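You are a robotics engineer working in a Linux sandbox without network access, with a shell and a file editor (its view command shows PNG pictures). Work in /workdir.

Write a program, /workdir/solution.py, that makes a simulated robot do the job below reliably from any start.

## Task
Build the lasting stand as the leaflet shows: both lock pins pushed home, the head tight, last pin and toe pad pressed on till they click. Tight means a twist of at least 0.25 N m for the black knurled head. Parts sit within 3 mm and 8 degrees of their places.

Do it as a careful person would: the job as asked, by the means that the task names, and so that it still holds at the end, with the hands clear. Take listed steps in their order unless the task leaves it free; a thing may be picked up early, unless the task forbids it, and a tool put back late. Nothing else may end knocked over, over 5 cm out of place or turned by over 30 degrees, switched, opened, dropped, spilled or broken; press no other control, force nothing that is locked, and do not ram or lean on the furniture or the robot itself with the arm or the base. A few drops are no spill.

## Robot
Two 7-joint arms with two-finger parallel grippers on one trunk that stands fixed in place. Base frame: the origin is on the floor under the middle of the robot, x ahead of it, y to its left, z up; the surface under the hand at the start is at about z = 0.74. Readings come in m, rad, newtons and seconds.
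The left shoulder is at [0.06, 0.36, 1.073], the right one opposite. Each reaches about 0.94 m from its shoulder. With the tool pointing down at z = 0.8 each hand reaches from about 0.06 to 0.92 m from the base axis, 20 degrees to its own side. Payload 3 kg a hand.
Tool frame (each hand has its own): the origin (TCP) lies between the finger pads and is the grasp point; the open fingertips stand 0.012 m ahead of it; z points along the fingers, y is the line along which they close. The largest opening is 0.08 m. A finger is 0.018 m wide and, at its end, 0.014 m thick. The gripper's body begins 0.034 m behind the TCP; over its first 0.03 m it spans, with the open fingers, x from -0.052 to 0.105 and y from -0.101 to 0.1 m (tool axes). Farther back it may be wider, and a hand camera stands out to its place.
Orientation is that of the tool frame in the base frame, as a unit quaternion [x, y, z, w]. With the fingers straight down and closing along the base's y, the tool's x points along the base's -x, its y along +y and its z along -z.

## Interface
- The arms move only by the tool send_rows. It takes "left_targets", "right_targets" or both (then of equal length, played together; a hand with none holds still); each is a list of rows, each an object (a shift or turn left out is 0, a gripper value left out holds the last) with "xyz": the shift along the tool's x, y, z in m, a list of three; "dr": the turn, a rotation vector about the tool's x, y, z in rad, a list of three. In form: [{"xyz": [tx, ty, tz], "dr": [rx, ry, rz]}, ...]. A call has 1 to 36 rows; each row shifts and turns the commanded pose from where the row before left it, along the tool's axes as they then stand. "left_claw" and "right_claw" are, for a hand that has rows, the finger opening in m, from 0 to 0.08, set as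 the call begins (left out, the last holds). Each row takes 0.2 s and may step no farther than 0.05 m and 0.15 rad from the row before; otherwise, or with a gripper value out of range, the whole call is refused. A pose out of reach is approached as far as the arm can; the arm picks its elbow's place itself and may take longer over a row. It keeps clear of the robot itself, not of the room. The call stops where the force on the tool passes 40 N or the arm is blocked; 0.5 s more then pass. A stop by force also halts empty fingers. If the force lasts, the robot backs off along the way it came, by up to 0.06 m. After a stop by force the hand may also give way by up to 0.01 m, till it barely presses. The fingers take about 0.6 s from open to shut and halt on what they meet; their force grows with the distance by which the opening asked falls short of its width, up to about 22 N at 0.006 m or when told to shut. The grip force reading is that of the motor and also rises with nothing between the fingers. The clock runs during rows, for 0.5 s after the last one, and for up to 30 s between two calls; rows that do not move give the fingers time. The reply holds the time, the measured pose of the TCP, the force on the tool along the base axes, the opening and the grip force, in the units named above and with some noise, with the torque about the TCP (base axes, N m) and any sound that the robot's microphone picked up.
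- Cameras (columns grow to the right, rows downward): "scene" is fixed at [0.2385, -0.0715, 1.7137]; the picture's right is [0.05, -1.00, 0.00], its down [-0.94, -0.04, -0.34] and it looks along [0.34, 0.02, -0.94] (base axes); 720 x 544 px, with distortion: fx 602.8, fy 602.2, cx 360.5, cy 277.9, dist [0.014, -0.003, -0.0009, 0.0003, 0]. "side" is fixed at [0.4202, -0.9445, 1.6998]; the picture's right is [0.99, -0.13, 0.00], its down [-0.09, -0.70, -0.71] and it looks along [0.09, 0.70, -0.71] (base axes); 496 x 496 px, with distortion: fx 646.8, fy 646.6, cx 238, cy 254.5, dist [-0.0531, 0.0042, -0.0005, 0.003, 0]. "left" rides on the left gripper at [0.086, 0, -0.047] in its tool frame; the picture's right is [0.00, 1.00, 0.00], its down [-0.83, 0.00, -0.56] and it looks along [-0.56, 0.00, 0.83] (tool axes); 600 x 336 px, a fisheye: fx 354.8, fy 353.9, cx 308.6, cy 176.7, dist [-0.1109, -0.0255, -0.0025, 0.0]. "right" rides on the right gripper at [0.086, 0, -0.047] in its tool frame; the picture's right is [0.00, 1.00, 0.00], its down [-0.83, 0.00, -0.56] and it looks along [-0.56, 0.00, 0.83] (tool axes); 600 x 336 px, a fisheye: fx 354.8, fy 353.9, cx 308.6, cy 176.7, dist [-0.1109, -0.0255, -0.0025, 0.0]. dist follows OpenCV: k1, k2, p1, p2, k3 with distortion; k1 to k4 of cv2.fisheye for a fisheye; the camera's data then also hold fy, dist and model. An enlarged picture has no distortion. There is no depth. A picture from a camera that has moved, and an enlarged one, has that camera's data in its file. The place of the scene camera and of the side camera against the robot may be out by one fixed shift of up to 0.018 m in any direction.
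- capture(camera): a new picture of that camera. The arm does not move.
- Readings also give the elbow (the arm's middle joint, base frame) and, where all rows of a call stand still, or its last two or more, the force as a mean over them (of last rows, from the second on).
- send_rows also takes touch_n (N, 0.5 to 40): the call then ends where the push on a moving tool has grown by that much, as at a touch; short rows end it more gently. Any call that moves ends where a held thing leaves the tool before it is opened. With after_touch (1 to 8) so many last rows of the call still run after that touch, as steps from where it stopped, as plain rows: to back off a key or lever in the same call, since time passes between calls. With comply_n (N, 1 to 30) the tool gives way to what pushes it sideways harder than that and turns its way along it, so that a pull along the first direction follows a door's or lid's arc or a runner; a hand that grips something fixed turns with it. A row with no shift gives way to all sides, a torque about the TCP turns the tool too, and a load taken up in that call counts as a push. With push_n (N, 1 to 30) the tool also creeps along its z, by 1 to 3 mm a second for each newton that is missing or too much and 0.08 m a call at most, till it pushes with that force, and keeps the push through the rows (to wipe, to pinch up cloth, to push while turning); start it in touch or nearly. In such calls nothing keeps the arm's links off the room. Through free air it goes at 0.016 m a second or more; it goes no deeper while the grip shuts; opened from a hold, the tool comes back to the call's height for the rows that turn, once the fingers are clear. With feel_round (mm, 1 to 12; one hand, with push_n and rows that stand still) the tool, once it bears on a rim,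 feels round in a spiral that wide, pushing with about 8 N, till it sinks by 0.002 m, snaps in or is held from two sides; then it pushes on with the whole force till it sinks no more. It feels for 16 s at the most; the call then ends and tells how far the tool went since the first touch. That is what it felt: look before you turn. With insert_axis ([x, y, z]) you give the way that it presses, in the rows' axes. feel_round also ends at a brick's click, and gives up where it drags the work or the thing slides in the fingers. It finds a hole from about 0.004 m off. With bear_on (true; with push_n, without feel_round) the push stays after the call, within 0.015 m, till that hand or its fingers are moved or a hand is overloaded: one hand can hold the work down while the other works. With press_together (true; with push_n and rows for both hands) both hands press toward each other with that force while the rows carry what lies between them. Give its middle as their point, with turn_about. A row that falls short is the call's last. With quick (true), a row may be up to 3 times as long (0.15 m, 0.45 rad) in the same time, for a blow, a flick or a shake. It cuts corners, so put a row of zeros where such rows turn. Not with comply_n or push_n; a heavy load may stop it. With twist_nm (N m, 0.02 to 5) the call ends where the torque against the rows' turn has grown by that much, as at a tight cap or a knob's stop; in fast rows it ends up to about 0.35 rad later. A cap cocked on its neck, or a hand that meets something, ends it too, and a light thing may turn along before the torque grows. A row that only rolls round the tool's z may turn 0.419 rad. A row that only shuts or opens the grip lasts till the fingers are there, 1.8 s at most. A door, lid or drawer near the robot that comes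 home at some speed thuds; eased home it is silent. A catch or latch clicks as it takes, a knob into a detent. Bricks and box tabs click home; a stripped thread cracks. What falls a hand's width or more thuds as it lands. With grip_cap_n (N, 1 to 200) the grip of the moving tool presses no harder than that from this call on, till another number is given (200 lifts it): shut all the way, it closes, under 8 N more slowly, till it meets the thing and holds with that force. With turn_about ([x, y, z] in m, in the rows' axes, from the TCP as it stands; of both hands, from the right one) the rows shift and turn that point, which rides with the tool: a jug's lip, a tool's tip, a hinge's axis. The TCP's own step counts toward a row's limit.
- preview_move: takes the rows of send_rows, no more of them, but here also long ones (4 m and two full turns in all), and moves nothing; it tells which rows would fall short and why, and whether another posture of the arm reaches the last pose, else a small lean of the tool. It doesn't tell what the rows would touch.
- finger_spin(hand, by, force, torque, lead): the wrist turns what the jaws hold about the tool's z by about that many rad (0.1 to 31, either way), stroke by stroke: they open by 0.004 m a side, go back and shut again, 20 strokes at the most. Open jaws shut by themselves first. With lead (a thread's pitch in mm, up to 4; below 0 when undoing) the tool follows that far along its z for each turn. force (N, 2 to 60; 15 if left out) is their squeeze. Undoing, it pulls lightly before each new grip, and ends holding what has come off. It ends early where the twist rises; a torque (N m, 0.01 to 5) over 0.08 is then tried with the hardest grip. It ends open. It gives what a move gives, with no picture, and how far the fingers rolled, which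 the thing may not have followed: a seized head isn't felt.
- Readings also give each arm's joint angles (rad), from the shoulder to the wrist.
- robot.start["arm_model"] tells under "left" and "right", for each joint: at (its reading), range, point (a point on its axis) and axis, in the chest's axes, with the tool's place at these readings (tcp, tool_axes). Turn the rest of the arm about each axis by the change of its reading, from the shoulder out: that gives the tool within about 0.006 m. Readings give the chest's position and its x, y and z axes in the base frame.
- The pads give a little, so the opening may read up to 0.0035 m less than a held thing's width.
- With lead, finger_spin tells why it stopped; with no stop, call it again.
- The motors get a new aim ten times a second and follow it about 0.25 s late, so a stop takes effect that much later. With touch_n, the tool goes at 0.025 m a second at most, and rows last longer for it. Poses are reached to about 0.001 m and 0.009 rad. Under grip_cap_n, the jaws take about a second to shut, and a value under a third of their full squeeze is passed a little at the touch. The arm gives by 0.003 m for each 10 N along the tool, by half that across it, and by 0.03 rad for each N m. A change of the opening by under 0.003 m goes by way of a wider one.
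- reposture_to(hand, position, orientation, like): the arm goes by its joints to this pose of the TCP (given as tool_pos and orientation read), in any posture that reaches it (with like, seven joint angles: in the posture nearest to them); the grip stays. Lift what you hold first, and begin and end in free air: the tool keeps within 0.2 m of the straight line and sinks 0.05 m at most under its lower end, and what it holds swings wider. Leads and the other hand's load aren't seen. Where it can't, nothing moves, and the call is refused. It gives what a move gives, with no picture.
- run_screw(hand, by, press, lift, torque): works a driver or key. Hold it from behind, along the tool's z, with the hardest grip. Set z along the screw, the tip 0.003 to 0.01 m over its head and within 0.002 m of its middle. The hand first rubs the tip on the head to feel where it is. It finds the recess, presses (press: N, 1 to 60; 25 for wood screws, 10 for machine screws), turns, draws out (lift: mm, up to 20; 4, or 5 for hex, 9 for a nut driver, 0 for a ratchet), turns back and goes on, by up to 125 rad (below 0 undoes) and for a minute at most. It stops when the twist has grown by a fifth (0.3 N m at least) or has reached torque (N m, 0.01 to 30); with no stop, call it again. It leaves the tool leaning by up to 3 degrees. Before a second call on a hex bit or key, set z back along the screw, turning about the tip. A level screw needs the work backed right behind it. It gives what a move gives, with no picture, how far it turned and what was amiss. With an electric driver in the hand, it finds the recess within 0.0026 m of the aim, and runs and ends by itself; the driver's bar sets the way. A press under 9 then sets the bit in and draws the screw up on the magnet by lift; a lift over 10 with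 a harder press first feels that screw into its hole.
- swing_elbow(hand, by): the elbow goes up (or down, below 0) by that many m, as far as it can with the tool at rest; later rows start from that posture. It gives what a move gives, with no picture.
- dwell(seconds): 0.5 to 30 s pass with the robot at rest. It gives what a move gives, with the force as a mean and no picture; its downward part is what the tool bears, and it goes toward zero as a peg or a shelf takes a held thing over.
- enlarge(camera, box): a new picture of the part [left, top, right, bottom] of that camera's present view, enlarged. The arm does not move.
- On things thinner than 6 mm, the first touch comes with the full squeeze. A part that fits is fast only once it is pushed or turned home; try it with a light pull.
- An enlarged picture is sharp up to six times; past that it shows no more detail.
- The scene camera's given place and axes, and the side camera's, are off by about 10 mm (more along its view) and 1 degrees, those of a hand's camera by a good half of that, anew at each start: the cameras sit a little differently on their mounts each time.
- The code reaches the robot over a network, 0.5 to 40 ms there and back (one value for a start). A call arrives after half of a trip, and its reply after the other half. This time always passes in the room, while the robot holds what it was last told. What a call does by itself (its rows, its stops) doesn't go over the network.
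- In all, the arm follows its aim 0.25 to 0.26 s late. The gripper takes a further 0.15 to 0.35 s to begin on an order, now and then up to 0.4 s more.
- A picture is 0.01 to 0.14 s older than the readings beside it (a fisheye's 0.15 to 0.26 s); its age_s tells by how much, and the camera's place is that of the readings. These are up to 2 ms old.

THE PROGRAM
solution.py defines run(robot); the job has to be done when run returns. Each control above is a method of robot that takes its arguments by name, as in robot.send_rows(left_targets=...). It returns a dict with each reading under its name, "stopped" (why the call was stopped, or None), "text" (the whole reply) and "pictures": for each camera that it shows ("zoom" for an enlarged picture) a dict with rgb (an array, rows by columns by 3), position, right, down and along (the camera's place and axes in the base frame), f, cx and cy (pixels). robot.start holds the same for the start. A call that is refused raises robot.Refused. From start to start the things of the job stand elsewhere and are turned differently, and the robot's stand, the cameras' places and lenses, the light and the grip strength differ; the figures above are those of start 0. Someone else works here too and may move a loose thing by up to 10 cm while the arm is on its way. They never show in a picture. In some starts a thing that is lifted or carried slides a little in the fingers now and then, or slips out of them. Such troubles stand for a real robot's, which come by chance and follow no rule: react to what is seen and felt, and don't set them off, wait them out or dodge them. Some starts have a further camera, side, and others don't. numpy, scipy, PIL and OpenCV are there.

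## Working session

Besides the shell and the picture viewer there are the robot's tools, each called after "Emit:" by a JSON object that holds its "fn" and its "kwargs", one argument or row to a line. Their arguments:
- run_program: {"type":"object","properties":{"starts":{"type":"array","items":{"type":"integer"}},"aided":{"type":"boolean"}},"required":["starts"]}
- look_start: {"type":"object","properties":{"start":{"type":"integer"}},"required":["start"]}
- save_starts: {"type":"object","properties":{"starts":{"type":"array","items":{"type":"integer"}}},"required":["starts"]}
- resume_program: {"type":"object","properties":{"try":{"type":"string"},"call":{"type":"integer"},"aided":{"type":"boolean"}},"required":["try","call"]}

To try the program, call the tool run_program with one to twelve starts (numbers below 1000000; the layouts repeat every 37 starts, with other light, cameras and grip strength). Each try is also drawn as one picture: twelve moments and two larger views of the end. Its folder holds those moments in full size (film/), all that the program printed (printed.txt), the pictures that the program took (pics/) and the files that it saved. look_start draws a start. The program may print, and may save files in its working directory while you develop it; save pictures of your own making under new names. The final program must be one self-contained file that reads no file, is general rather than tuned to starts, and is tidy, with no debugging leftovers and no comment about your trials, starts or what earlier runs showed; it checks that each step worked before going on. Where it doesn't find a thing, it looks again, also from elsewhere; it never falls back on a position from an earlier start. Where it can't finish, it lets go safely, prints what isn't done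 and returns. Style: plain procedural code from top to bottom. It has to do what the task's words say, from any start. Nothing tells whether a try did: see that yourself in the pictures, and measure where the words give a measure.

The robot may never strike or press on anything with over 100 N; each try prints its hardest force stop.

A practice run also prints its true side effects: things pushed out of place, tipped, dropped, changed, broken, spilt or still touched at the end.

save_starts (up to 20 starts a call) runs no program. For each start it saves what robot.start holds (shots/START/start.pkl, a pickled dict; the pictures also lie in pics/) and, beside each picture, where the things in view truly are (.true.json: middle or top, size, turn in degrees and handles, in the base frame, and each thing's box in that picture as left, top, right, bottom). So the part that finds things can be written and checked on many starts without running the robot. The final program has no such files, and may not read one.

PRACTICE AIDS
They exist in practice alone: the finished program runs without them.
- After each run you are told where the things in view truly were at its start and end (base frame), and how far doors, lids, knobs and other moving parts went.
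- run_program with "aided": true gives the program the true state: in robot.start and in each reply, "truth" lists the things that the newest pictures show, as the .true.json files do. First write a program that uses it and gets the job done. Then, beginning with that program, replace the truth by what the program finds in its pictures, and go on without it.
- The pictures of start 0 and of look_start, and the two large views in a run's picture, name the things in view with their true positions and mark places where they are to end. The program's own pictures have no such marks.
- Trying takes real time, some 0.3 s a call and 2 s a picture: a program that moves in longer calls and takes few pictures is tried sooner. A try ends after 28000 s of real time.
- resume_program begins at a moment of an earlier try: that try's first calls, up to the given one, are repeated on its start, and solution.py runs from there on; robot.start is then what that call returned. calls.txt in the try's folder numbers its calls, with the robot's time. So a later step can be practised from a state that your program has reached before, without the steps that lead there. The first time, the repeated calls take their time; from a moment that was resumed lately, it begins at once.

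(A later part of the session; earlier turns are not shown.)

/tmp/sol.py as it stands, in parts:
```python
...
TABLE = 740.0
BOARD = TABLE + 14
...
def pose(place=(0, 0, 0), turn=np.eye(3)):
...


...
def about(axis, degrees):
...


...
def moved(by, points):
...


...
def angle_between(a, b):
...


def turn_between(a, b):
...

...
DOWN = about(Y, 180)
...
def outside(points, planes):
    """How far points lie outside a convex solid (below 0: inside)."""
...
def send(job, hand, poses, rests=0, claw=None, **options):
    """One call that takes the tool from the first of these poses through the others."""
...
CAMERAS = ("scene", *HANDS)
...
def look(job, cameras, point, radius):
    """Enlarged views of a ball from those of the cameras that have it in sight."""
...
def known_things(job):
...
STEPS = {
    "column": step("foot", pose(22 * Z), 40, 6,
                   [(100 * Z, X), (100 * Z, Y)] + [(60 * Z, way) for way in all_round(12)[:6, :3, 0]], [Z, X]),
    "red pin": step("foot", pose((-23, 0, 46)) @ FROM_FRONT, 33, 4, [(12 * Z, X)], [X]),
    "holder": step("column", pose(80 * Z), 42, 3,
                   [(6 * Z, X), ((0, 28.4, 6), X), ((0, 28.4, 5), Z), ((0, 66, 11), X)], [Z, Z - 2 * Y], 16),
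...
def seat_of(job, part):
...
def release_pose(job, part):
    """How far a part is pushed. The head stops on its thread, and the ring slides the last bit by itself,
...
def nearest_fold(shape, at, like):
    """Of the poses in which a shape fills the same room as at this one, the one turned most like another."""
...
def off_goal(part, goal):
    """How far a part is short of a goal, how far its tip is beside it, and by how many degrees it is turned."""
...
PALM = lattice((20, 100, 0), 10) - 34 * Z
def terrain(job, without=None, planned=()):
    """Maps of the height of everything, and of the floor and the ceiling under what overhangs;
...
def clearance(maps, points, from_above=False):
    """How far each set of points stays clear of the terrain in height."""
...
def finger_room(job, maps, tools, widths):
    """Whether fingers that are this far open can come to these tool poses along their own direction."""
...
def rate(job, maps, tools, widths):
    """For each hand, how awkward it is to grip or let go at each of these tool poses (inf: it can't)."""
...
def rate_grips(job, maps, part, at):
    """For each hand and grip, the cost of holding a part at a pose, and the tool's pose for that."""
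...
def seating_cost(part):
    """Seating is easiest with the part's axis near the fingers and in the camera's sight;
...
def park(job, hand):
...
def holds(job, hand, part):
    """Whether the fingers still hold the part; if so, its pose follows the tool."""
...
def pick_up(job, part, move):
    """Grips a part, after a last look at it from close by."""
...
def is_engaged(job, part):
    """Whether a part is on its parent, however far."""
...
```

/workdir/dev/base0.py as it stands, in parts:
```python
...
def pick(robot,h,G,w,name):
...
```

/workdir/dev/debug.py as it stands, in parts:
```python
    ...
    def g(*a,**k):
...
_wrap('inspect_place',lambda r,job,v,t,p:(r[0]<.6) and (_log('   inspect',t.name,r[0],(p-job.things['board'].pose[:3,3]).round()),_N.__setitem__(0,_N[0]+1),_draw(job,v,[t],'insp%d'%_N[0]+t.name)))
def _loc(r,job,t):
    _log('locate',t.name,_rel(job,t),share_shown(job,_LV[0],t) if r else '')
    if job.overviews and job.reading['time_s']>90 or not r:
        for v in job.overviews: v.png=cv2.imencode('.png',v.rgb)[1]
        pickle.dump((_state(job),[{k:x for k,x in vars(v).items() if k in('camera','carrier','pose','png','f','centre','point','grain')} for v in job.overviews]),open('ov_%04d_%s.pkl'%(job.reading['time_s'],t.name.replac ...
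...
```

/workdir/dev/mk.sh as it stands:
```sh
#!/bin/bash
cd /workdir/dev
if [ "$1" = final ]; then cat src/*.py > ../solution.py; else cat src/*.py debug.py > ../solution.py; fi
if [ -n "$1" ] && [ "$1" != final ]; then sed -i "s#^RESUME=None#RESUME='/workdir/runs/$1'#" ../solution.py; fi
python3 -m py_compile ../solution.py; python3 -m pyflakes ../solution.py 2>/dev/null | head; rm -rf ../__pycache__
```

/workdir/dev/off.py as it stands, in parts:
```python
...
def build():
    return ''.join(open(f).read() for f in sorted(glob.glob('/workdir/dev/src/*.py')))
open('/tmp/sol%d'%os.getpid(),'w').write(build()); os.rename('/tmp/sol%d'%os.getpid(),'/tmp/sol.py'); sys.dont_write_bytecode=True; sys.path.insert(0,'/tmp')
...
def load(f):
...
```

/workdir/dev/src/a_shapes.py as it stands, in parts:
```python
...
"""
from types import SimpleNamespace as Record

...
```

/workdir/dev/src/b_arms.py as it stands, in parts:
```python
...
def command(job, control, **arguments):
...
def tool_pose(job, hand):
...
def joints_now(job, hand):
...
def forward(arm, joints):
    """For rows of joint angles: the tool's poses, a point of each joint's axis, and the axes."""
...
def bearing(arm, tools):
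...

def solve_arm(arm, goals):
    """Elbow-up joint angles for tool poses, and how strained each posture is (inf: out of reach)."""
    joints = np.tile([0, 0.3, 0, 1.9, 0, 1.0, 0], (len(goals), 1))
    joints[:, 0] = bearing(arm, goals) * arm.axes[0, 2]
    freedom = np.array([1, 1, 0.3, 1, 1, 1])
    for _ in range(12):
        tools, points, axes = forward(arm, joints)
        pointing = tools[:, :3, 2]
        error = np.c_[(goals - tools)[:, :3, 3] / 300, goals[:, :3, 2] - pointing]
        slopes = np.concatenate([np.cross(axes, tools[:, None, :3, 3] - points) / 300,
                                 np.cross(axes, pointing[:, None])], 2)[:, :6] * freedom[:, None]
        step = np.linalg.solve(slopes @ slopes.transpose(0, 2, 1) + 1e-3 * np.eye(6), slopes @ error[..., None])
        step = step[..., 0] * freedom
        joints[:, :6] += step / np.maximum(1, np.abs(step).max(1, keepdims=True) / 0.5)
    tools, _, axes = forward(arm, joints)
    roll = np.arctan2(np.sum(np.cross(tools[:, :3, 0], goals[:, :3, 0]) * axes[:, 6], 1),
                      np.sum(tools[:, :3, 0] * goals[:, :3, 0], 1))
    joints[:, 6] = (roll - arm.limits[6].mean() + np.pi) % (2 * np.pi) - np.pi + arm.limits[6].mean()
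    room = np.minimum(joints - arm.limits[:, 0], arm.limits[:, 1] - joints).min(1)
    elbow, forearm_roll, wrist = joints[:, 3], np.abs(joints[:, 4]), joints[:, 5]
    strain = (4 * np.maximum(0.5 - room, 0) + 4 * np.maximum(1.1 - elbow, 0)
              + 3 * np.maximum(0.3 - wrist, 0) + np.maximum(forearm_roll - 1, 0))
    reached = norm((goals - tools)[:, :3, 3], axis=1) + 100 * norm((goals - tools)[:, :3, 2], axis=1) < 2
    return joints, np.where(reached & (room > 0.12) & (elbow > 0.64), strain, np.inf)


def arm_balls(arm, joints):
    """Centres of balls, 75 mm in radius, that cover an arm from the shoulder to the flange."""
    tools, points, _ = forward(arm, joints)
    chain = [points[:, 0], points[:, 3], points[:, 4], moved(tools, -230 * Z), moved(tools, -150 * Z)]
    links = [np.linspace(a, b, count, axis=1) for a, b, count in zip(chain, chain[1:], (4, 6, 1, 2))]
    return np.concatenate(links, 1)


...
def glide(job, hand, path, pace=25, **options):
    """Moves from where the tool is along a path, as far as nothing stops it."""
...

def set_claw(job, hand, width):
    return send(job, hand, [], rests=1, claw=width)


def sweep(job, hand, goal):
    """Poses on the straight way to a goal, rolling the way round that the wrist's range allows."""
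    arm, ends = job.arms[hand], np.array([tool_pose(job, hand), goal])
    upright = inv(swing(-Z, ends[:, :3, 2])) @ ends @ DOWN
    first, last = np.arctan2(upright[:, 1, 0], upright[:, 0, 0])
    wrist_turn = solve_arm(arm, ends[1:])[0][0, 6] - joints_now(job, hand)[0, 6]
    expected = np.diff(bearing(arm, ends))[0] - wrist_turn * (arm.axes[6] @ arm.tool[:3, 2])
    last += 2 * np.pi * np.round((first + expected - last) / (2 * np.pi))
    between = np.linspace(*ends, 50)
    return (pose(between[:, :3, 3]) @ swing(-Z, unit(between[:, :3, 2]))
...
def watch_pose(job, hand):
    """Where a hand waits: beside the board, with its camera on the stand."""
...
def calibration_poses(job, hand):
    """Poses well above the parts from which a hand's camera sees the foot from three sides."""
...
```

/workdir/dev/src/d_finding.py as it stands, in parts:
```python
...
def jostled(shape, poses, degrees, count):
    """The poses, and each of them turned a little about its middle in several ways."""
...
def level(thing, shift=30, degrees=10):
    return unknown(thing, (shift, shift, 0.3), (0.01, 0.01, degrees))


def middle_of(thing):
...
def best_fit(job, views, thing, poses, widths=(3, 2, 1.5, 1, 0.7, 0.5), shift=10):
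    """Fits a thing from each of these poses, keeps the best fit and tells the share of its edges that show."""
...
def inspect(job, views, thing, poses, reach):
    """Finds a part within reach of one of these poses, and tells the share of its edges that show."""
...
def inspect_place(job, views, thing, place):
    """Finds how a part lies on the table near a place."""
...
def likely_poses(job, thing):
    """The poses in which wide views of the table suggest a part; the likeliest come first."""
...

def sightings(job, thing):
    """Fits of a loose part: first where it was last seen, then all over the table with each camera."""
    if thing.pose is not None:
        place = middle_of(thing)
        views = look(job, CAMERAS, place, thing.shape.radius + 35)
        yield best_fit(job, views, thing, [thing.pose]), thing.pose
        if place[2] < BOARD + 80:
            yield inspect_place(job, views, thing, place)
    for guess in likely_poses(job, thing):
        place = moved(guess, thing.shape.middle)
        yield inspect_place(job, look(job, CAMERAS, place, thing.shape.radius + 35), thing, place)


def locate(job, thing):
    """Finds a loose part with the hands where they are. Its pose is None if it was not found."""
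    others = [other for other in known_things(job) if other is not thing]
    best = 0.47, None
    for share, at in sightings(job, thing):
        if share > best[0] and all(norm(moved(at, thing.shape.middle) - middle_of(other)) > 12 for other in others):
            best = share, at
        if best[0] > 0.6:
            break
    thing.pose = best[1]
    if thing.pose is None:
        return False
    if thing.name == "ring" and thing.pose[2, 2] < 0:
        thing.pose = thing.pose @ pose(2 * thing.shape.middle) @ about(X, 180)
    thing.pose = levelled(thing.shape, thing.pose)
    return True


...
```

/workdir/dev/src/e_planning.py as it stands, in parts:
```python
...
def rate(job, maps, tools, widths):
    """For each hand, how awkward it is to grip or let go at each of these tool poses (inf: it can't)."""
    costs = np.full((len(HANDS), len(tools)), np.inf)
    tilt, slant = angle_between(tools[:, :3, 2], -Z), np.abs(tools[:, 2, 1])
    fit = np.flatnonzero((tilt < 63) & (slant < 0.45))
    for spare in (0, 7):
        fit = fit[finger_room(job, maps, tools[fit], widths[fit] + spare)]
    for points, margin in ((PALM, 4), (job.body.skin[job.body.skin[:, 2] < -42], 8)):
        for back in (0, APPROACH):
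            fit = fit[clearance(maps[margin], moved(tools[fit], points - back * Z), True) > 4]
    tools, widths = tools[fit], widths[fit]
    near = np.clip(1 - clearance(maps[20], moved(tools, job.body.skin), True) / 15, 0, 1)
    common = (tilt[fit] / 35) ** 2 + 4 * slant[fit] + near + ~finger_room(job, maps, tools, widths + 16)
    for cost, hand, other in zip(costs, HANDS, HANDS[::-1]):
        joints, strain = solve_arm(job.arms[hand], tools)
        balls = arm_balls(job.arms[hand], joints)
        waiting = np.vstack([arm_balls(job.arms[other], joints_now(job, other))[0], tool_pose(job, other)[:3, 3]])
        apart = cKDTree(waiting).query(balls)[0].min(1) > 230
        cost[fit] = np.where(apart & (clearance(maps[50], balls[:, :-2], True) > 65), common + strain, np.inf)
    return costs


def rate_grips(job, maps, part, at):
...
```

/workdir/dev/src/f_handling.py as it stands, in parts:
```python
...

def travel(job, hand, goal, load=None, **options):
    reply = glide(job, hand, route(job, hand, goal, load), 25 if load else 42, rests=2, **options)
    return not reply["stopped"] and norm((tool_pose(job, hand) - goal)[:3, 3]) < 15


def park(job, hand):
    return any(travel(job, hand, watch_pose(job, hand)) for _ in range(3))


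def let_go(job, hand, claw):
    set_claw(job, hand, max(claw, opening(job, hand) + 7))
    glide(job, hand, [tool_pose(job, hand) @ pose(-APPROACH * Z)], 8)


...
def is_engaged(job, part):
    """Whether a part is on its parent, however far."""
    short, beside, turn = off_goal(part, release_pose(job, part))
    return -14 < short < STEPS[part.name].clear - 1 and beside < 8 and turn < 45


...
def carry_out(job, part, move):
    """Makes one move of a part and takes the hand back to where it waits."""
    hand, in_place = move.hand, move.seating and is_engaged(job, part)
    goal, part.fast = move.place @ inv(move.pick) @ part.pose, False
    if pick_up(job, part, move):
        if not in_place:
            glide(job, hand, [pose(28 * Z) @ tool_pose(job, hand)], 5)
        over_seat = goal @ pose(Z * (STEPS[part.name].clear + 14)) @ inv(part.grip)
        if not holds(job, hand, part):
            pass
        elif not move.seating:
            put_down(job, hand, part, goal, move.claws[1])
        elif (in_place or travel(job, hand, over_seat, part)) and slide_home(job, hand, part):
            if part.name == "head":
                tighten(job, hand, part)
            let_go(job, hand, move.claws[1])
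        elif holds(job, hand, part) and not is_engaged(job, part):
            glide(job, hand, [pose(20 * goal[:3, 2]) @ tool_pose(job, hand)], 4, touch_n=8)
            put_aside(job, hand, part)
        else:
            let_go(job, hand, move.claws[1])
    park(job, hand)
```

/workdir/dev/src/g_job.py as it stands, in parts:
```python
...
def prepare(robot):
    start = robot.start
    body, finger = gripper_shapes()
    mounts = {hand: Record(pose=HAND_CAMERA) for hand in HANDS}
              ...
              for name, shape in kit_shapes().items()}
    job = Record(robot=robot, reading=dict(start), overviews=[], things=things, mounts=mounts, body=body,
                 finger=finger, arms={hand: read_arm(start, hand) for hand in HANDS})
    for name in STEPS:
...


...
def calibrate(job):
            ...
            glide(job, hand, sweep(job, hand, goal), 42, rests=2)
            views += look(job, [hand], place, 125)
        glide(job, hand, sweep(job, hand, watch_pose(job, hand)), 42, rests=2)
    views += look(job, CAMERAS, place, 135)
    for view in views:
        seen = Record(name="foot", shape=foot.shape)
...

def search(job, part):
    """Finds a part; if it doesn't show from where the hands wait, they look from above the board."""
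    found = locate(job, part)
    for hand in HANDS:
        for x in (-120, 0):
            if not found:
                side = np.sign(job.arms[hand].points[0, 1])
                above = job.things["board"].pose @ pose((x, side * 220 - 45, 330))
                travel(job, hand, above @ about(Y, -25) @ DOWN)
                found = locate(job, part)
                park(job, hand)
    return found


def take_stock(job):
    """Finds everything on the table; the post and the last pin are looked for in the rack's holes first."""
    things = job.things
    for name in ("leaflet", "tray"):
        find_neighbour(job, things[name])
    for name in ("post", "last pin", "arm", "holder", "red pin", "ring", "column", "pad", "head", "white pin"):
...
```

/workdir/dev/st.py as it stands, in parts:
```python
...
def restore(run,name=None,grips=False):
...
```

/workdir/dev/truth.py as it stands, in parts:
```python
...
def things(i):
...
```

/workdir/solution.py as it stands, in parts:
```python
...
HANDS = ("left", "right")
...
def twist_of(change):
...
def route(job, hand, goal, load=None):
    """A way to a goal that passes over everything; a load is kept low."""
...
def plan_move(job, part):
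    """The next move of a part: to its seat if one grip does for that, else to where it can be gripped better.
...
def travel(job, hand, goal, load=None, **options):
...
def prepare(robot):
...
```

```bash
cd /workdir/dev && export OMP_NUM_THREADS=1 OPENBLAS_NUM_THREADS=1 && cat > why.py <<'E'
from st import *
def why(job,maps,tools,widths):
    tilt, slant = angle_between(tools[:, :3, 2], -Z), np.abs(tools[:, 2, 1])
    fit = np.flatnonzero((tilt < 63) & (slant < 0.45)); o=[len(tools),len(fit)]
    for spare in (0, 7):
        fit = fit[finger_room(job, maps, tools[fit], widths[fit] + spare)]; o.append(len(fit))
    for points, margin in ((PALM, 4), (job.body.skin[job.body.skin[:, 2] < -42], 8)):
        fit = fit[clearance(maps[margin], moved(tools[fit], points), True) > 4]; o.append(len(fit))
    return o+[np.isfinite(rate(job,maps,tools,widths)).sum(1).tolist()]
def explain(job,n):
    t=job.things[n]; maps=terrain(job,t); g=t.grips
    st,se=(rate_grips(job,maps,t,at) for at in (t.pose,release_pose(job,t))); sc=seating_cost(t)
    print(n,t.pose[:3,3]-job.things['board'].pose[:3,3],t.pose[:3,1],t.pose[:3,2],'ideal',(se.costs+sc+g.weakness).min())
    for w in np.unique((g.widths/6).round()):
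        k=(g.widths/6).round()==w
        tot=(st.costs+se.costs+sc+g.weakness)[:,k]; h,i=np.unravel_index(np.argmin(tot),tot.shape); i=np.flatnonzero(k)[i]
        print('  w',w*6,why(job,maps,t.pose@g.tools[k],g.widths[k]),why(job,maps,release_pose(job,t)@g.tools[k],g.widths[k]),'best %.1f'%tot.min(),h,g.tools[i][:3,3].round(),g.tools[i][:3,2].round(2),'st %.1f se %.1f lev %.1f weak %.1f'%(st.costs[h,i],se.costs[h,i],sc[i],g.weakness[i]))
if __name__=='__main__':
    job=restore(sys.argv[1],sys.argv[2],[sys.argv[3]]); explain(job,sys.argv[3])
E
python3 why.py 024_start111 st_0182.pkl holder; python3 why.py 024_start112 st_0135.pkl "red pin"
```

```text
holder [-18.76 196.49  -0.86] [-0.14 -0.99 -0.01] [-0.01 -0.    1.  ] ideal 8.60140318157273
  w 12.0 [532, 0, 0, 0, 0, 0, [0, 0]] [532, 0, 0, 0, 0, 0, [0, 0]] best inf 0 [-18.  23.   5.] [1. 0. 0.] st inf se inf lev 4.7 weak 4.4
  w 24.0 [241, 92, 20, 0, 0, 0, [0, 0]] [241, 92, 92, 92, 14, 9, [9, 5]] best inf 0 [ 0. 28. 18.] [ 0.  0. -1.] st inf se inf lev 6.3 weak 4.6
  w 42.0 [1485, 520, 0, 0, 0, 0, [0, 0]] [1485, 520, 520, 520, 140, 139, [71, 137]] best inf 0 [ 0. -5. 18.] [ 0.  0. -1.] st inf se inf lev 0.0 weak 11.8
  w 54.0 [2117, 907, 48, 48, 48, 7, [7, 2]] [2117, 907, 907, 907, 901, 636, [522, 241]] best 52.0 0 [ 0. 77. 22.] [ 0.   -0.42 -0.91] st 1.3 se 0.5 lev 43.5 weak 6.7
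red pin [-105.52 -236.1    11.08] [-0.   -1.   -0.03] [-1.    0.    0.02] ideal 5.595980389495683
  w 24.0 [1103, 0, 0, 0, 0, 0, [0, 0]] [1103, 0, 0, 0, 0, 0, [0, 0]] best 10.7 1 [ 0. -7. 17.] [ 0.    0.82 -0.57] st 4.2 se 2.9 lev 0.7 weak 2.9
```

```bash
cd /workdir/dev && export OMP_NUM_THREADS=1 OPENBLAS_NUM_THREADS=1 && python3 - <<'E'
p='src/b_arms.py'; s=open(p).read()
a=s.index("def solve_arm"); b=s.index("def arm_balls")
s=s[:a]+'''def solve_arm(arm, goals):
    """Joint angles for tool poses, with the upper arm and the forearm rolled as little as can be,
    and how strained each posture is (inf: out of reach)."""
    joints = np.tile([0, 0.3, 0, 1.9, 0, 1.0, 0], (len(goals), 1))
    joints[:, 0] = bearing(arm, goals) * arm.axes[0, 2]
    for stiffness in np.outer(np.geomspace(0.3, 4e-4, 12), [0, 0, 1, 0, 1, 0]):
        tools, points, axes = forward(arm, joints)
        pointing = tools[:, :3, 2]
        error = np.c_[(goals - tools)[:, :3, 3] / 300, goals[:, :3, 2] - pointing]
        slopes = np.concatenate([np.cross(axes, tools[:, None, :3, 3] - points) / 300,
                                 np.cross(axes, pointing[:, None])], 2)[:, :6]
        step = np.linalg.solve(slopes @ slopes.transpose(0, 2, 1) + np.diag(stiffness + 1e-3),
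                               slopes @ error[..., None] - (stiffness * joints[:, :6])[..., None])[..., 0]
        joints[:, :6] += step / np.maximum(1, np.abs(step).max(1, keepdims=True) / 0.5)
    tools, _, axes = forward(arm, joints)
    roll = np.arctan2(np.sum(np.cross(tools[:, :3, 0], goals[:, :3, 0]) * axes[:, 6], 1),
                      np.sum(tools[:, :3, 0] * goals[:, :3, 0], 1))
    joints[:, 6] = (roll - arm.limits[6].mean() + np.pi) % (2 * np.pi) - np.pi + arm.limits[6].mean()
    room, elbow = np.minimum(joints - arm.limits[:, 0], arm.limits[:, 1] - joints).min(1), joints[:, 3]
    strain = np.maximum([0.6 - room, 1.1 - elbow, np.hypot(joints[:, 2], joints[:, 4]) - 0.7], 0).T @ (5, 4, 2)
    reached = norm((goals - tools)[:, :3, 3], axis=1) + 100 * norm((goals - tools)[:, :3, 2], axis=1) < 2
    return joints, np.where(reached & (room > 0.16) & (elbow > 0.64), strain, np.inf)


'''+s[b:]
open(p,'w').write(s)
E
python3 - <<'E'
from st import *
job=restore('024_start112','st_0135.pkl',['red pin']); t=job.things['red pin']; m=plan_move(job,t)
print(m.hand,m.seating,m.pick[:3,2],m.place[:3,2]); 
for h in HANDS: print(*solve_arm(job.arms[h],np.array([m.pick,m.pick@pose(-45*Z),m.place,watch_pose(job,h)])))
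pickle.dump(m,open('/workdir/dev/m.pkl','wb'))
E
cat src/*.py > ../solution.py; cat >> ../solution.py <<'E'

import pickle
np.set_printoptions(precision=2,suppress=True,linewidth=200)
def run(robot):
    globals()['list_grips']=lambda *a:None
    job=prepare(robot); s=pickle.load(open('/workdir/runs/024_start112/st_0135.pkl','rb')); m=pickle.load(open('/workdir/dev/m.pkl','rb'))
    for n,v in s['things'].items(): job.things[n].pose=v[0]
    h='right'; arm=job.arms[h]; W=watch_pose(job,h); G=m.pick@pose(-45*Z)
    def say(t,g): print(t,'%.1f'%job.reading['time_s'],joints_now(job,h)[0],(tool_pose(job,h)-g)[:3,3])
    def preview(g,full=False):
        P=[tool_pose(job,h),*route(job,h,g)[::2]]; st=[twist_of(inv(a)@b) for a,b in zip(P,P[1:])]
        r=robot.preview_move(**{h+'_targets':[{"xyz":(x[:3]/1000).tolist(),"dr":x[3:].tolist()} for x in st]})
        print('PREVIEW',{k:str(v)[:500] for k,v in r.items()})
    def rep(g,like=None):
        try:
            r=command(job,'reposture_to',hand=h,position=(g[:3,3]/1000).tolist(),orientation=Rotation.from_matrix(g[:3,:3]).as_quat().tolist(),like=like or solve_arm(arm,g[None])[0][0].tolist()); print('  rep',r['stopped'],r['text'][:120].replace('\n','|'))
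        except robot.Refused as e: print('  refused',str(e)[:300])
        say('reposture',g)
    for k in HANDS: glide(job,k,sweep(job,k,watch_pose(job,k)),42,rests=2)
    say('watch',W)
    for g in [*calibration_poses(job,h),W]: glide(job,h,sweep(job,h,g),42,rests=2); say('cal',g)
    preview(G)
    command(job,'swing_elbow',hand=h,by=.3); say('swung',W); preview(G)
    rep(W); preview(G)
    travel(job,h,G); say('pick',G)
    rep(G)
    P=pose((-50,0,0))@m.place; travel(job,h,P); say('place',P)
    travel(job,h,W); say('watch',W)
    rep(pose(100*Z)@G); travel(job,h,G); say('pick',G); travel(job,h,P); say('place',P); glide(job,h,[pose(100*Z)@P]); rep(W)
E
```

```text
left True [ 0.49  0.03 -0.87] [ 0.5  -0.01 -0.87]
[[ 1.44  0.84 -0.59  1.97 -0.15  0.19  1.21]
 [ 1.51  0.72 -0.63  2.05 -0.23  0.24  1.26]
 [ 1.02  0.6  -0.51  2.36  0.13 -0.19  0.51]
 [-0.73 -0.12 -0.05  2.26  0.52  1.29 -2.22]] [0.   0.   1.06 0.  ]
[[ 1.06  0.6  -0.41  2.55  0.26 -0.38  0.52]
 [ 1.23  0.47 -0.53  2.65  0.33 -0.32  0.47]
 [ 1.22  0.83 -0.5   1.81 -0.2   0.25  1.12]
 [ 0.05 -0.55 -0.31  2.7   0.49  0.95 -1.73]] [2.   1.72 0.   1.29]
```

Emit:
{"fn": "run_program", "kwargs": {
  "starts": [112]
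}}

```text
start 112: the program ran to its end; ended at 57 s after 20 calls; force stops 0; side effects: none; picture: runs/025_start112/film.png
truly, at the start (base frame, m): steel column middle [0.543, 0.239, 0.823], turned -29.0 degrees; red lock pin middle [0.525, -0.12, 0.765], turned -90.0 degrees; yellow tack holder middle [0.575, 0.35, 0.765], turned -47.0 degrees; brass height ring middle [0.717, 0.424, 0.76], turned 155.0 degrees; blue toe arm middle [0.504, 0.089, 0.775], turned 75.0 degrees; square toe post middle [0.69, -0.13, 0.801], turned -90.0 degrees; white lock pin middle [0.52, -0.19, 0.765], turned -90.0 degrees; black knurled head middle [0.778, -0.078, 0.756], turned -66.0 degrees; steel last pin middle [0.69, -0.23, 0.792], turned -90.0 degrees; rubber toe pad middle [0.489, -0.248, 0.763], turned -71.0 degrees; green cast foot middle [0.625, 0.071, 0.785], turned -90.0 degrees; black heel top piece middle [0.707, -0.357, 0.759], turned 0.0 degrees; stand kit board middle [0.605, 0.07, 0.759], turned -90.0 degrees; stand leaflet middle [0.878, 0.208, 0.873], turned -90.0 degrees; left-foot cork filler middle [0.814, -0.356, 0.757], turned 0.0 degrees; orange heel lift middle [0.703, -0.438, 0.758], turned 0.0 degrees
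truly, at the end (base frame, m): steel column middle [0.543, 0.239, 0.823], turned -29.0 degrees; red lock pin middle [0.525, -0.12, 0.765], turned -90.0 degrees; yellow tack holder middle [0.575, 0.35, 0.765], turned -47.0 degrees; brass height ring middle [0.717, 0.424, 0.76], turned 155.0 degrees; blue toe arm middle [0.505, 0.089, 0.775], turned 74.0 degrees; square toe post middle [0.69, -0.13, 0.801], turned -90.0 degrees; white lock pin middle [0.52, -0.19, 0.765], turned -90.0 degrees; black knurled head middle [0.778, -0.078, 0.756], turned -66.0 degrees; steel last pin middle [0.69, -0.23, 0.792], turned -90.0 degrees; rubber toe pad middle [0.489, -0.248, 0.763], turned -71.0 degrees; orange heel lift middle [0.703, -0.438, 0.758], turned 0.0 degrees; black heel top piece middle [0.707, -0.357, 0.759], turned 0.0 degrees
watch 7.1 [ 0.16 -0.56 -0.42  2.69  0.42  0.93 -1.68] [ 1.4  -1.66 -0.3 ]
cal 10.9 [ 0.59  0.67  0.02  1.36 -0.02  1.11 -1.48] [-0.5   0.76 -0.42]
cal 14.2 [ 0.87  0.47 -0.2   1.69  0.11  0.99 -0.07] [ 0.75 -0.74 -0.42]
cal 17.8 [ 1.07  0.71 -0.39  1.35  0.28  1.14  1.35] [ 0.88  0.37 -0.72]
cal 22.1 [ 0.68 -0.85 -0.93  2.71 -0.14  0.87 -1.24] [1.1  0.04 1.5 ]
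PREVIEW {'stopped': 'None', 'text': 'every row is in reach', 'every row is in reach': '', 'pictures': '{}'}
swung 23.8 [ 0.06 -0.55 -0.32  2.69  0.48  0.96 -1.72] [0.7  0.34 1.6 ]
PREVIEW {'stopped': 'None', 'text': 'every row is in reach', 'every row is in reach': '', 'pictures': '{}'}
  rep None time_s: 24.6|left_tool_pos: [0.439, 0.6154, 1.0548]|left_orientation: [0.549, 0.789, -0.156, 0.225]|left_wrist_force: [-
reposture 24.6 [ 0.06 -0.55 -0.32  2.69  0.48  0.95 -1.72] [ 0.   -0.36  0.5 ]
PREVIEW {'stopped': 'None', 'text': 'every row is in reach', 'every row is in reach': '', 'pictures': '{}'}
pick 28.4 [ 1.36  0.58 -0.61  2.23  2.5  -0.09 -1.6 ] [ 1.62 -0.16  0.31]
  refused it found no way there; nothing moved
reposture 28.4 [ 1.36  0.58 -0.61  2.23  2.5  -0.09 -1.6 ] [ 1.62 -0.16  0.31]
place 32.2 [ 1.79  1.13 -0.96  1.87  1.    0.39  0.39] [ 1.53 -0.36 -0.02]
watch 37.6 [ 2.14  0.64 -2.5   2.62  0.95  1.32 -2.08] [1.9  2.14 4.1 ]
  rep None time_s: 43.4|left_tool_pos: [0.4393, 0.6156, 1.0546]|left_orientation: [0.549, 0.789, -0.156, 0.225]|left_wrist_force: [
reposture 43.4 [ 0.56  0.03 -0.14  2.58 -1.27  0.19  1.66] [-0.08 -0.26  0.11]
pick 47.8 [ 1.45  0.57 -0.9   2.64 -0.41 -0.33  1.15] [ 0.62  0.14 -0.29]
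place 50.6 [ 1.33  0.77 -0.55  1.94 -0.27  0.21  1.25] [-0.57  1.84 -0.22]
  rep None time_s: 57.1|left_tool_pos: [0.4395, 0.6153, 1.0548]|left_orientation: [0.549, 0.789, -0.156, 0.225]|left_wrist_force: [
reposture 57.1 [ 0.06 -0.55 -0.33  2.69  0.48  0.95 -1.72] [ 0.   -0.16 -0.4 ]
```

```bash
cd /workdir/dev && export OMP_NUM_THREADS=1 OPENBLAS_NUM_THREADS=1 && cat > ed.py <<'E'
import glob
def rep(old,new,count=1):
    hits=[f for f in sorted(glob.glob('/workdir/dev/src/*.py'))+['/workdir/dev/debug.py'] if old in open(f).read()]
    assert len(hits)==1,(hits,old[:80]); s=open(hits[0]).read(); assert s.count(old)==count,(s.count(old),old[:80])
    open(hits[0],'w').write(s.replace(old,new))
def fun(name,new):
    for f in sorted(glob.glob('/workdir/dev/src/*.py')):
        s=open(f).read(); a=s.find('\ndef %s('%name)
        if a>=0:
            b=s.find('\n\n\n',a+1); b=len(s)-1 if b<0 else b
            open(f,'w').write(s[:a+1]+new.strip('\n')+s[b:] if new else s[:a-2]+s[b:]); return
    raise KeyError(name)
E
python3 - <<'E'
from ed import *
fun('set_claw','''
def set_claw(job, hand, width):
    return send(job, hand, [], rests=6, claw=width)


def straighten(job, hand, goal, tolerance):
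    """In free air, brings an arm whose joints have wandered back into its plain posture, at a goal close by."""
    plain = solve_arm(job.arms[hand], goal[None])[0]
    if np.abs(joints_now(job, hand) - plain).max() > tolerance:
        with suppress(job.robot.Refused):
            command(job, "reposture_to", hand=hand, position=(goal[:3, 3] / 1000).tolist(),
                    orientation=Rotation.from_matrix(goal[:3, :3]).as_quat().tolist(), like=plain[0].tolist())
''')
rep("from types import","from contextlib import suppress\nfrom types import")
fun('travel','''
def travel(job, hand, goal, load=None, **options):
    """Goes to a goal by way of a point above it, where the arm is straightened. A load tries the low way first."""
    above = pose(Z * np.clip(BOARD + 300 - goal[2, 3], 0, 100)) @ goal
    for target in [goal, above, goal][load is None:]:
        if glide(job, hand, route(job, hand, target, load), 25 if load else 42, rests=2, **options)["stopped"]:
            break
        if target is above:
            straighten(job, hand, above, 0.5)
        elif norm((tool_pose(job, hand) - goal)[:3, 3]) < 10 and joint_room(job.arms[hand], joints_now(job, hand)) > 0.08:
            return True
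    return False
''')
rep('''def straighten(job, hand, goal, tolerance)''','def straighten(job, hand, goal)'); rep('max() > tolerance','max() > 0.5'); rep('straighten(job, hand, above, 0.5)','straighten(job, hand, above)')
rep('''    room, elbow = np.minimum(joints - arm.limits[:, 0], arm.limits[:, 1] - joints).min(1), joints[:, 3]''','''    room, elbow = joint_room(arm, joints), joints[:, 3]''')
rep('''def solve_arm(''','''def joint_room(arm, joints):
    return np.minimum(joints - arm.limits[:, 0], arm.limits[:, 1] - joints).min(1)


def solve_arm(''')
rep('''            views += look(job, [hand], place, 125)
        glide(job, hand, sweep(job, hand, watch_pose(job, hand)), 42, rests=2)
''','''            views += look(job, [hand], place, 125)
        glide(job, hand, sweep(job, hand, watch_pose(job, hand)), 42, rests=2)
        straighten(job, hand, watch_pose(job, hand))
''')
# failures
rep('''        cost[fit] = np.where(apart & (clearance(maps[50], balls[:, :-2], True) > 65), common + strain, np.inf)
''','''        cost[fit] = np.where(apart & (clearance(maps[50], balls[:, :-2], True) > 65), common + strain, np.inf)
        for failed in job.failures[hand]:
            cost[fit] += 2 * np.exp(-(turn_between(tools, failed) ** 2 + norm((tools - failed)[:, :3, 3], axis=1) ** 2) / 900)
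''')
rep("finger=finger, arms=","finger=finger, failures={hand: [] for hand in HANDS},\n                 arms=")
rep('''    if pick_up(job, part, move):
        if not in_place:''','''    if not pick_up(job, part, move):
        job.failures[hand].append(move.pick)
    else:
        if not in_place:''')
rep('''        elif holds(job, hand, part) and not is_engaged(job, part):
''','''        elif holds(job, hand, part) and not is_engaged(job, part):
            job.failures[hand].append(move.place)
''')
rep("(shift, shift, 0.3), (0.01","(shift, shift, 0.01), (0.01")
# finding parts on the stand
fun('sightings','''
def sightings(job, thing, hints):
    """Fits of a loose part: first where it was last seen or may have gone, then all over the table."""
    if thing.pose is not None:
        last, place = thing.pose, middle_of(thing)
        views = look(job, CAMERAS, place, thing.shape.radius + 35 + 2 * len(hints))
        yield best_fit(job, views, thing, [last, *hints]), thing.pose
        yield inspect(job, views, thing, jostled(thing.shape, last[None], 10, 30), (16, 16, 16)), thing.pose
        yield inspect_place(job, look(job, CAMERAS, np.r_[place[:2], BOARD + 15], thing.shape.radius + 45), thing, place)
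    for guess in likely_poses(job, thing):
        place = moved(guess, thing.shape.middle)
        yield inspect_place(job, look(job, CAMERAS, place, thing.shape.radius + 35), thing, place)


def has_room(job, thing, at):
    """Whether a part could be at a pose: not sunk into the table or the board, and not where another thing is."""
    points, board = moved(at, thing.shape.skin), job.things["board"]
    sunk = min(points[:, 2].min() - TABLE, outside(moved(inv(board.pose), points), board.shape.planes[0]).min()) < -4.5
    return not sunk and all(norm(moved(at, thing.shape.middle) - middle_of(other)) > 8
                            for other in known_things(job) if other is not thing)
''')
rep('''def locate(job, thing):''','def locate(job, thing, hints=()):')
rep('''    others = [other for other in known_things(job) if other is not thing]
    best = 0.47, None
    for share, at in sightings(job, thing):
        if share > best[0] and all(norm(moved(at, thing.shape.middle) - middle_of(other)) > 12 for other in others):''','''    best = 0.47, None
    for share, at in sightings(job, thing, hints):
        if share > best[0] and has_room(job, thing, at):''')
fun('search','''
def search(job, part):
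    """Finds a part, which may have slid on toward its seat. If it doesn't show from where the hands wait,
    they look from above the board."""
    hints = []
    if is_engaged(job, part):
        seat = nearest_fold(part.shape, seat_of(job, part), part.pose)
        hints = seat @ pose(np.outer(np.arange(0, off_goal(part, seat)[0] - 2, 5), Z))
    found = locate(job, part, hints)
    for hand in HANDS:
        for x in (-120, 0):
            if not found:
                side = np.sign(job.arms[hand].points[0, 1])
                above = job.things["board"].pose @ pose((x, side * 220 - 45, 330))
                travel(job, hand, above @ about(Y, -25) @ DOWN)
                found = locate(job, part, hints)
                park(job, hand)
    return found
''')
rep('''    """Whether a part is on its parent, however far."""
''','''    """Whether a part is on its parent, however far."""
    if part.pose is None or job.things[STEPS[part.name].parent].pose is None:
        return False
''')
rep('def _loc(r,job,t):','def _loc(r,job,t,*a):')
E
grep -n "def locate" -A22 src/d_finding.py
```

```text
250:def locate(job, thing, hints=()):
251-    """Finds a loose part with the hands where they are. Its pose is None if it was not found."""
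252-    best = 0.47, None
253-    for share, at in sightings(job, thing, hints):
254-        if share > best[0] and has_room(job, thing, at):
255-            best = share, at
256-        if best[0] > 0.6:
257-            break
258-    thing.pose = best[1]
259-    if thing.pose is None:
260-        return False
261-    if thing.name == "ring" and thing.pose[2, 2] < 0:
262-        thing.pose = thing.pose @ pose(2 * thing.shape.middle) @ about(X, 180)
263-    thing.pose = levelled(thing.shape, thing.pose)
264-    return True
265-
266-
267-def find_fixture(job, cameras, thing, place, reach):
268-    """Finds a thing that stands level near a place and faces the robot; tells the share of its edges that show."""
269-    views = [resampled(view, 2.5) for view in look(job, cameras, place, thing.shape.radius + reach)]
270-    sketches = [sketch(unexplained(job, view, thing), thing) for view in views]
271-    poses = pose(place + lattice((reach, reach, 0), 60))[:, None] @ about(Z, np.arange(-24, 25, 3))
272-    thing.pose = scan(sketches, thing.shape, poses.reshape(-1, 4, 4), lattice((30, 30, 0), 5))[0][0]
```

```bash
cd /workdir/dev && python3 - <<'E'
from ed import *
rep('''    hints = []
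    if is_engaged(job, part):''','''    last, hints = part.pose, []
    if is_engaged(job, part):''')
rep('''                found = locate(job, part, hints)
                park''','''                part.pose = last
                found = locate(job, part, hints)
                park''')
E
./mk.sh; cat > lg.sh <<'E'
#!/bin/bash
# brief log view: lg.sh RUN [from] [to]
for d in /workdir/runs/$1*; do echo "== $(basename $d)"; awk -v a=${2:-48} -v b=${3:-99999} '$1>=a && $1<=b' $d/log.txt | sed -E 's/ F \[[^]]*\]//; s/stopped in row ([0-9]+) \((left|right) han?d?\)?:?/row\1/; s/; the commanded pose is now the measured one//; s/ +/ /g; s/\[ /[/g; s/ \]/]/g; s/send_r //' | grep -v -E "fixture tray" | cut -c1-150; done
E
chmod +x lg.sh
```

```text
(no output)
```

Emit:
{"fn": "run_program", "kwargs": {
  "starts": [111,112]
}}

```text
start 111: the program ran to its end; ended at 1287 s after 1046 calls; force stops 0; side effects: none; picture: runs/026_start111/film.png
truly, at the start (base frame, m): steel column middle [0.467, 0.146, 0.823], turned 48.0 degrees; red lock pin middle [0.525, -0.22, 0.765], turned -90.0 degrees; yellow tack holder middle [0.601, 0.175, 0.765], turned 82.0 degrees; brass height ring middle [0.472, 0.282, 0.76], turned -149.0 degrees; blue toe arm middle [0.474, -0.007, 0.775], turned -74.0 degrees; square toe post middle [0.69, -0.23, 0.801], turned -90.0 degrees; white lock pin middle [0.52, -0.29, 0.765], turned -90.0 degrees; black knurled head middle [0.628, -0.218, 0.77], turned -131.0 degrees; steel last pin middle [0.69, -0.33, 0.792], turned -90.0 degrees; rubber toe pad middle [0.55, -0.376, 0.763], turned 124.0 degrees; green cast foot middle [0.625, -0.029, 0.785], turned -90.0 degrees; stand leaflet middle [0.938, 0.101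, 0.873], turned -79.0 degrees; stand kit board middle [0.605, -0.03, 0.759], turned -90.0 degrees; black heel top piece middle [0.708, -0.457, 0.759], turned 0.0 degrees; left-foot cork filler middle [0.814, -0.456, 0.757], turned 0.0 degrees
truly, at the end (base frame, m): steel column middle [0.629, 0.018, 0.846], turned 89.0 degrees; red lock pin middle [0.61, 0.017, 0.8], turned -92.0 degrees; yellow tack holder middle [0.628, -0.018, 0.868], turned 89.0 degrees; brass height ring middle [0.63, 0.019, 0.872], turned -170.0 degrees; blue toe arm middle [0.632, 0.092, 0.898], turned 88.0 degrees; square toe post middle [0.635, 0.169, 0.928], turned 88.0 degrees; white lock pin middle [0.653, 0.168, 0.902], turned 86.0 degrees; black knurled head middle [0.629, 0.02, 0.916], turned -127.0 degrees; steel last pin middle [0.629, 0.02, 0.95], turned -75.0 degrees; rubber toe pad middle [0.635, 0.171, 0.977], turned -92.0 degrees; orange heel lift middle [0.703, -0.538, 0.758], turned 0.0 degrees; black heel top piece middle [0.708, -0.457, 0.759], turned 0.0 degrees
The stand is built.

start 112: the program ran to its end; ended at 1350 s after 1056 calls; force stops 0; side effects: none; picture: runs/026_start112/film.png
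truly, at the start (base frame, m): steel column middle [0.543, 0.239, 0.823], turned -29.0 degrees; red lock pin middle [0.525, -0.12, 0.765], turned -90.0 degrees; yellow tack holder middle [0.575, 0.35, 0.765], turned -47.0 degrees; brass height ring middle [0.717, 0.424, 0.76], turned 155.0 degrees; blue toe arm middle [0.504, 0.089, 0.775], turned 75.0 degrees; square toe post middle [0.69, -0.13, 0.801], turned -90.0 degrees; white lock pin middle [0.52, -0.19, 0.765], turned -90.0 degrees; black knurled head middle [0.778, -0.078, 0.756], turned -66.0 degrees; steel last pin middle [0.69, -0.23, 0.792], turned -90.0 degrees; rubber toe pad middle [0.489, -0.248, 0.763], turned -71.0 degrees; green cast foot middle [0.625, 0.071, 0.785], turned -90.0 degrees; black heel top piece middle [0.707, -0.357, 0.759], turned 0.0 degrees; stand kit board middle [0.605, 0.07, 0.759], turned -90.0 degrees; stand leaflet middle [0.878, 0.208, 0.873], turned -90.0 degrees; left-foot cork filler middle [0.814, -0.356, 0.757], turned 0.0 degrees; orange heel lift middle [0.703, -0.438, 0.758], turned 0.0 degrees
truly, at the end (base frame, m): steel column middle [0.626, 0.115, 0.846], turned 90.0 degrees; red lock pin middle [0.606, 0.116, 0.799], turned -90.0 degrees; yellow tack holder middle [0.627, 0.151, 0.868], turned -91.0 degrees; brass height ring middle [0.627, 0.114, 0.872], turned 100.0 degrees; blue toe arm middle [0.626, 0.041, 0.898], turned -90.0 degrees; square toe post middle [0.626, -0.037, 0.928], turned -90.0 degrees; white lock pin middle [0.607, -0.037, 0.902], turned -89.0 degrees; black knurled head middle [0.626, 0.113, 0.916], turned 160.0 degrees; steel last pin middle [0.626, 0.112, 0.95], turned -127.0 degrees; rubber toe pad middle [0.626, -0.038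, 0.977], turned -90.0 degrees; orange heel lift middle [0.703, -0.438, 0.758], turned 0.0 degrees; black heel top piece middle [0.707, -0.357, 0.759], turned 0.0 degrees
The stand is built.
```

```bash
cd /workdir && dev/lg.sh 026_start111 | grep -v "locate" | sed -E 's/ sh / /; s/slid \[[^]]*\] \[[^]]*\]//' | head -170
```

```text
== 026_start111
 51 repost r None op 80.1 
 51 calibrate True [625.3 15.5 754.] [625.1 15.6 754.1]
 51 fixture leaflet 0.89 [936. 100.5]
 51 fixture leaflet 0.89 [936. 100.6]
 51 PLAN column right seat [0. 0. 109.] w18 0>-0 [16. 16.]
 107 repost r None op 33.4 
 114 pick True 0.80 op 17.80
 120 held 0.85 0.91  off [54.5 0.3 0.6]
 122 held 0.86 0.90  off [42.1 1.9 0.4]
 124 held 0.88 0.91  off [43. 0.7 0.5]
 126 r 6 row7 op 17.8 
 126 held 0.87 0.91  off [38.1 0.4 0.5]
 146 r None op 17.8 
 146 held 0.85 0.91  off [0.6 0.8 1.5]
 157 HOME column [0.8 0.4 0.3] 0.87 False real 210
 157 fixture leaflet 0.89 [935.7 100.6]
 157 PLAN red pin left seat [0. -10.4 18.] w22 -29>-30 [16. 16.]
 169 repost l None op 37.9 
 176 pick True 0.86 op 21.10
 182 travel True left [-1.6 -0.6 0.5] joints [1.3 0.6 -0.7 2.3 -0.7 -0. 1.4] dev [-0.1 -0.1 0. -0. -0.7 0. 0.6]
 182 held 0.85 0.84  off [49.7 0.6 0.4]
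 185 held 0.84 0.84  off [35.3 1.1 0.4]
 192 l 4 row9 op 21.1 
 192 held 0.78 0.87  off [0.9 0.4 0.5]
 203 HOME red pin [0.8 1. 1.8] 0.83 False real 256
 203 fixture leaflet 0.89 [936.1 100.8]
 203 PLAN holder left DOWN [0. 73.5 24.9] w56 10>10 [16. 16.]
 225 pick True 0.88 op 55.40
 229 held 0.82  off 
 233 l 3 row7 op 55.4 
 242 PLAN holder left seat [0. 29.2 15.] w24 5>5 [16. 16.]
 254 pick True 0.82 op 23.70
 260 held 0.84 0.87  off [71.8 0.9 1.4]
 263 held 0.84 0.80  off [45.1 1.5 0.4]
 264 held 0.85 0.85  off [44.2 1. 1.]
 273 l 3 row6 op 23.7 
 273 held 0.83 0.85  off [-0.4 0.4 0.5]
 283 HOME holder [1.1 0.6 4.6] 0.82 False real 339
 283 PLAN ring right seat [0. 0.8 15.] w40 -5>-5 [16. 16.]
 297 pick True 0.86 op 39.30
 304 held 0.86 0.83  off [50.5 2.6 0.1]
 307 held 0.87 0.83  off [29.1 0.1 0.7]
 313 held 0.83 0.82  off [0.1 1.2 1.1]
 323 HOME ring [1.5 0.5 3.3] 0.85 False real 383
 323 PLAN arm right seat [0. -1.6 16.8] w42 15>14 [16. 16.]
 332 repost r None op 57.7 
 339 pick True 0.72 op 41.20
 347 r row26 the held thing left the tool op 0.0 
 347 travel False right [-0.5 1.2 6.9] joints [0.4 0.6 0.3 1.5 -0.4 1.2 -0.7] dev [-0.3 0. 0.4 -0. -0.2 0. 0.1]
 349 r None heard: thud op 57.8 
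 357 inspect arm 0.18 [2. 74. 203.]
 357 PLAN arm left seat [0. -0.5 17.] w42 -5>-4 [16. 16.]
 371 repost l None op 57.2 
 378 pick True 0.84 op 41.70
 384 held 0.37 0.76  off [52.4 15.2 12.2]
 386 l 6 row5 op 41.7 
 386 held 0.39 0.77  off [55.1 1.7 11.6]
 389 l 6 row5 op 41.7 
 389 held 0.38 0.77  off [71.3 9.3 11.2]
 390 l 6 row3 op 41.7 
 390 held 0.50 0.76  off [73.1 10.7 11.4]
 392 l 6 row3 op 41.7 
 392 held 0.46 0.75  off [68. 24.6 9.7]
 394 l 6 row3 op 41.7 
 394 held 0.47 0.73  off [69.6 24.7 8.4]
 396 l 6 row4 op 41.7 
 396 held 0.45 0.72  off [70. 21.6 8.6]
 396 SLIDE FAILED arm
 403 held 0.54  off 
 414 PUT ASIDE arm
 420 repost l None op 48.5 
 421 PLAN arm right seat [0. 0.5 17.] w42 -5>-5 [16. 16.]
 435 pick True 0.72 op 41.60
 441 HELD? 0.08 0.35  off [49.9 1.5 0.3]
 441 SLIDE FAILED arm
 448 held 0.87  off 
 452 r 3 row5 op 41.5 
 456 PUT ASIDE arm
 463 repost r None op 48.4 
 464 PLAN arm right seat [0. -40.5 17.4] w22 5>5 [16. 16.]
 472 repost r None op 37.4 
 480 pick True 0.89 op 21.60
 486 held 0.76 0.67  off [53.2 3.4 2.]
 489 held 0.76 0.78  off [39.7 1.1 0.8]
 491 held 0.76 0.78  off [22.8 1.6 0.7]
 493 held 0.76 0.78  off [23.3 1. 0.6]
 494 r 3 row5 op 21.6 
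 494 held 0.76 0.75  off [21. 1.5 1.1]
 504 r row6 it sank and bears again, or is held from two sides op 21.6 
 504 held 0.76 0.66  off [3. 4.9 3.4]
 506 r 6 row6 op 21.6 
 506 held 0.76 0.70  off [2.9 4.4 1.1]
 507 r 6 row4 op 21.6 
 507 held 0.76 0.69  off [3.5 5.4 3.4]
 509 r 6 row4 op 21.6 
 509 held 0.76 0.71  off [3.9 7.2 4.1]
 511 r 6 row4 op 21.6 
 511 held 0.77 0.65  off [4.5 7.9 4.5]
 513 r 6 row4 op 21.6 
 513 held 0.77 0.66  off [6.2 9.5 3.9]
 514 r 6 row3 op 21.6 
 514 held 0.78 0.60  off [6. 9.7 4.2]
 514 SLIDE FAILED arm
 516 r 8 row4 op 21.6 
 520 held 0.78  off 
 523 r 3 row6 op 21.6 
 527 PUT ASIDE arm
 533 PLAN arm left seat [0. 0.5 17.] w42 5>13 [16. 16.]
 540 repost l None op 57.5 
 547 pick True 0.87 op 41.50
 553 held 0.90 0.30  off [51.7 4.3 10.4]
 556 held 0.91 0.34  off [40.1 3.1 8.]
 558 held 0.91 0.31  off [40.4 1.4 2.6]
 559 l 6 row5 op 41.5 
 559 held 0.91 0.29  off [36.8 1.5 1.4]
 561 l 6 row3 op 41.5 
 561 held 0.90 0.37  off [34.8 4.9 2.7]
 563 held 0.91 0.40  off [37. 1.5 1.4]
 564 l 6 row4 op 41.5 
 564 held 0.91 0.37  off [35.4 2.3 2.1]
 564 SLIDE FAILED arm
 571 travel True left [0.4 0.3 0.6] joints [0.6 0.3 -0.1 2.5 -1.4 0.4 -0.7] dev [-1.1 -0.3 0.8 -0.1 -1.5 0.4 1.1]
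 571 held 0.61  off 
 575 l 3 row7 op 41.5 
 579 PUT ASIDE arm
 585 repost l None op 48.4 
 587 PLAN arm right seat [0. 1.6 16.8] w42 -15>-19 [16. 16.]
 595 repost r None op 57.8 
 603 pick True 0.88 op 41.60
 609 held 0.38 0.53  off [52.2 27.2 25.5]
 612 HELD? 0.13 0.45  off [40.5 0.2 0.2]
 612 SLIDE FAILED arm
 619 held 0.79  off 
 622 r 5 row8 op 41.9 
 622 r 3 row1 op 41.9 
 626 PUT ASIDE arm
 638 repost r None op 48.7 
 639 PLAN arm left seat [0. -41.7 15.8] w22 25>23 [16. 16.]
 654 pick True 0.76 op 22.00
 660 held 0.64 0.74  off [50.5 3.4 3.6]
 662 held 0.65 0.76  off [39.6 1.1 1.]
 665 held 0.66 0.75  off [23.1 2.8 2.6]
 666 held 0.65 0.74  off [22.5 1.3 1.1]
 669 l 3 row7 op 22.0 
 669 held 0.65 0.71  off [18.2 0.7 0.7]
 675 l row6 it sank and bears again, or is held from two sides op 22.0 
 675 held 0.64 0.79  off [-0.1 0.5 0.9]
 686 HOME arm [0.5 0.4 3.8] 0.80 False real 1071
 686 PLAN head right seat [0. 0. 19.] w37 -0>-1 [7. 16.]
 702 pick True 0.77 op 36.40
 708 held 0.85 0.73  off [17.2 1.7 1.5]
 711 held 0.78 0.73  off [5.8 2.4 0.4]
 712 held 0.81 0.71  off [7.9 2. 1.5]
 714 held 0.80 0.74  off [9. 0.6 0.3]
 716 r 4 row7 op 36.4 
 716 held 0.80 0.76  off [5.4 0.4 0.6]
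 721 r row6 it sank and bears again, or is held from two sides op 36.4 
 721 held 0.84 0.78  off [-0.6 3.7 2.5]
 789 finger r None op 55.7 16.23
 854 finger r None op 55.7 15.88
 904 finger r the twist at the wrist rose to the torque asked for op 56.5 5.79
 915 repost r None op 63.6 
 916 HOME head [-0.2 0.3 1.2] 0.79 True real 1463
 916 PLAN last pin right seat [0. 0. 36.] w10 -0>1 [16. 16.]
 929 pick True 0.72 op 9.20
 936 held 0.86 0.83  off [22.9 1.5 1.3]
 938 held 0.85 0.83  off [12.4 1.3 0.4]
 940 held 0.83 0.81  off [10.8 0.3 0.6]
 942 r 5 row8 op 9.3 
```

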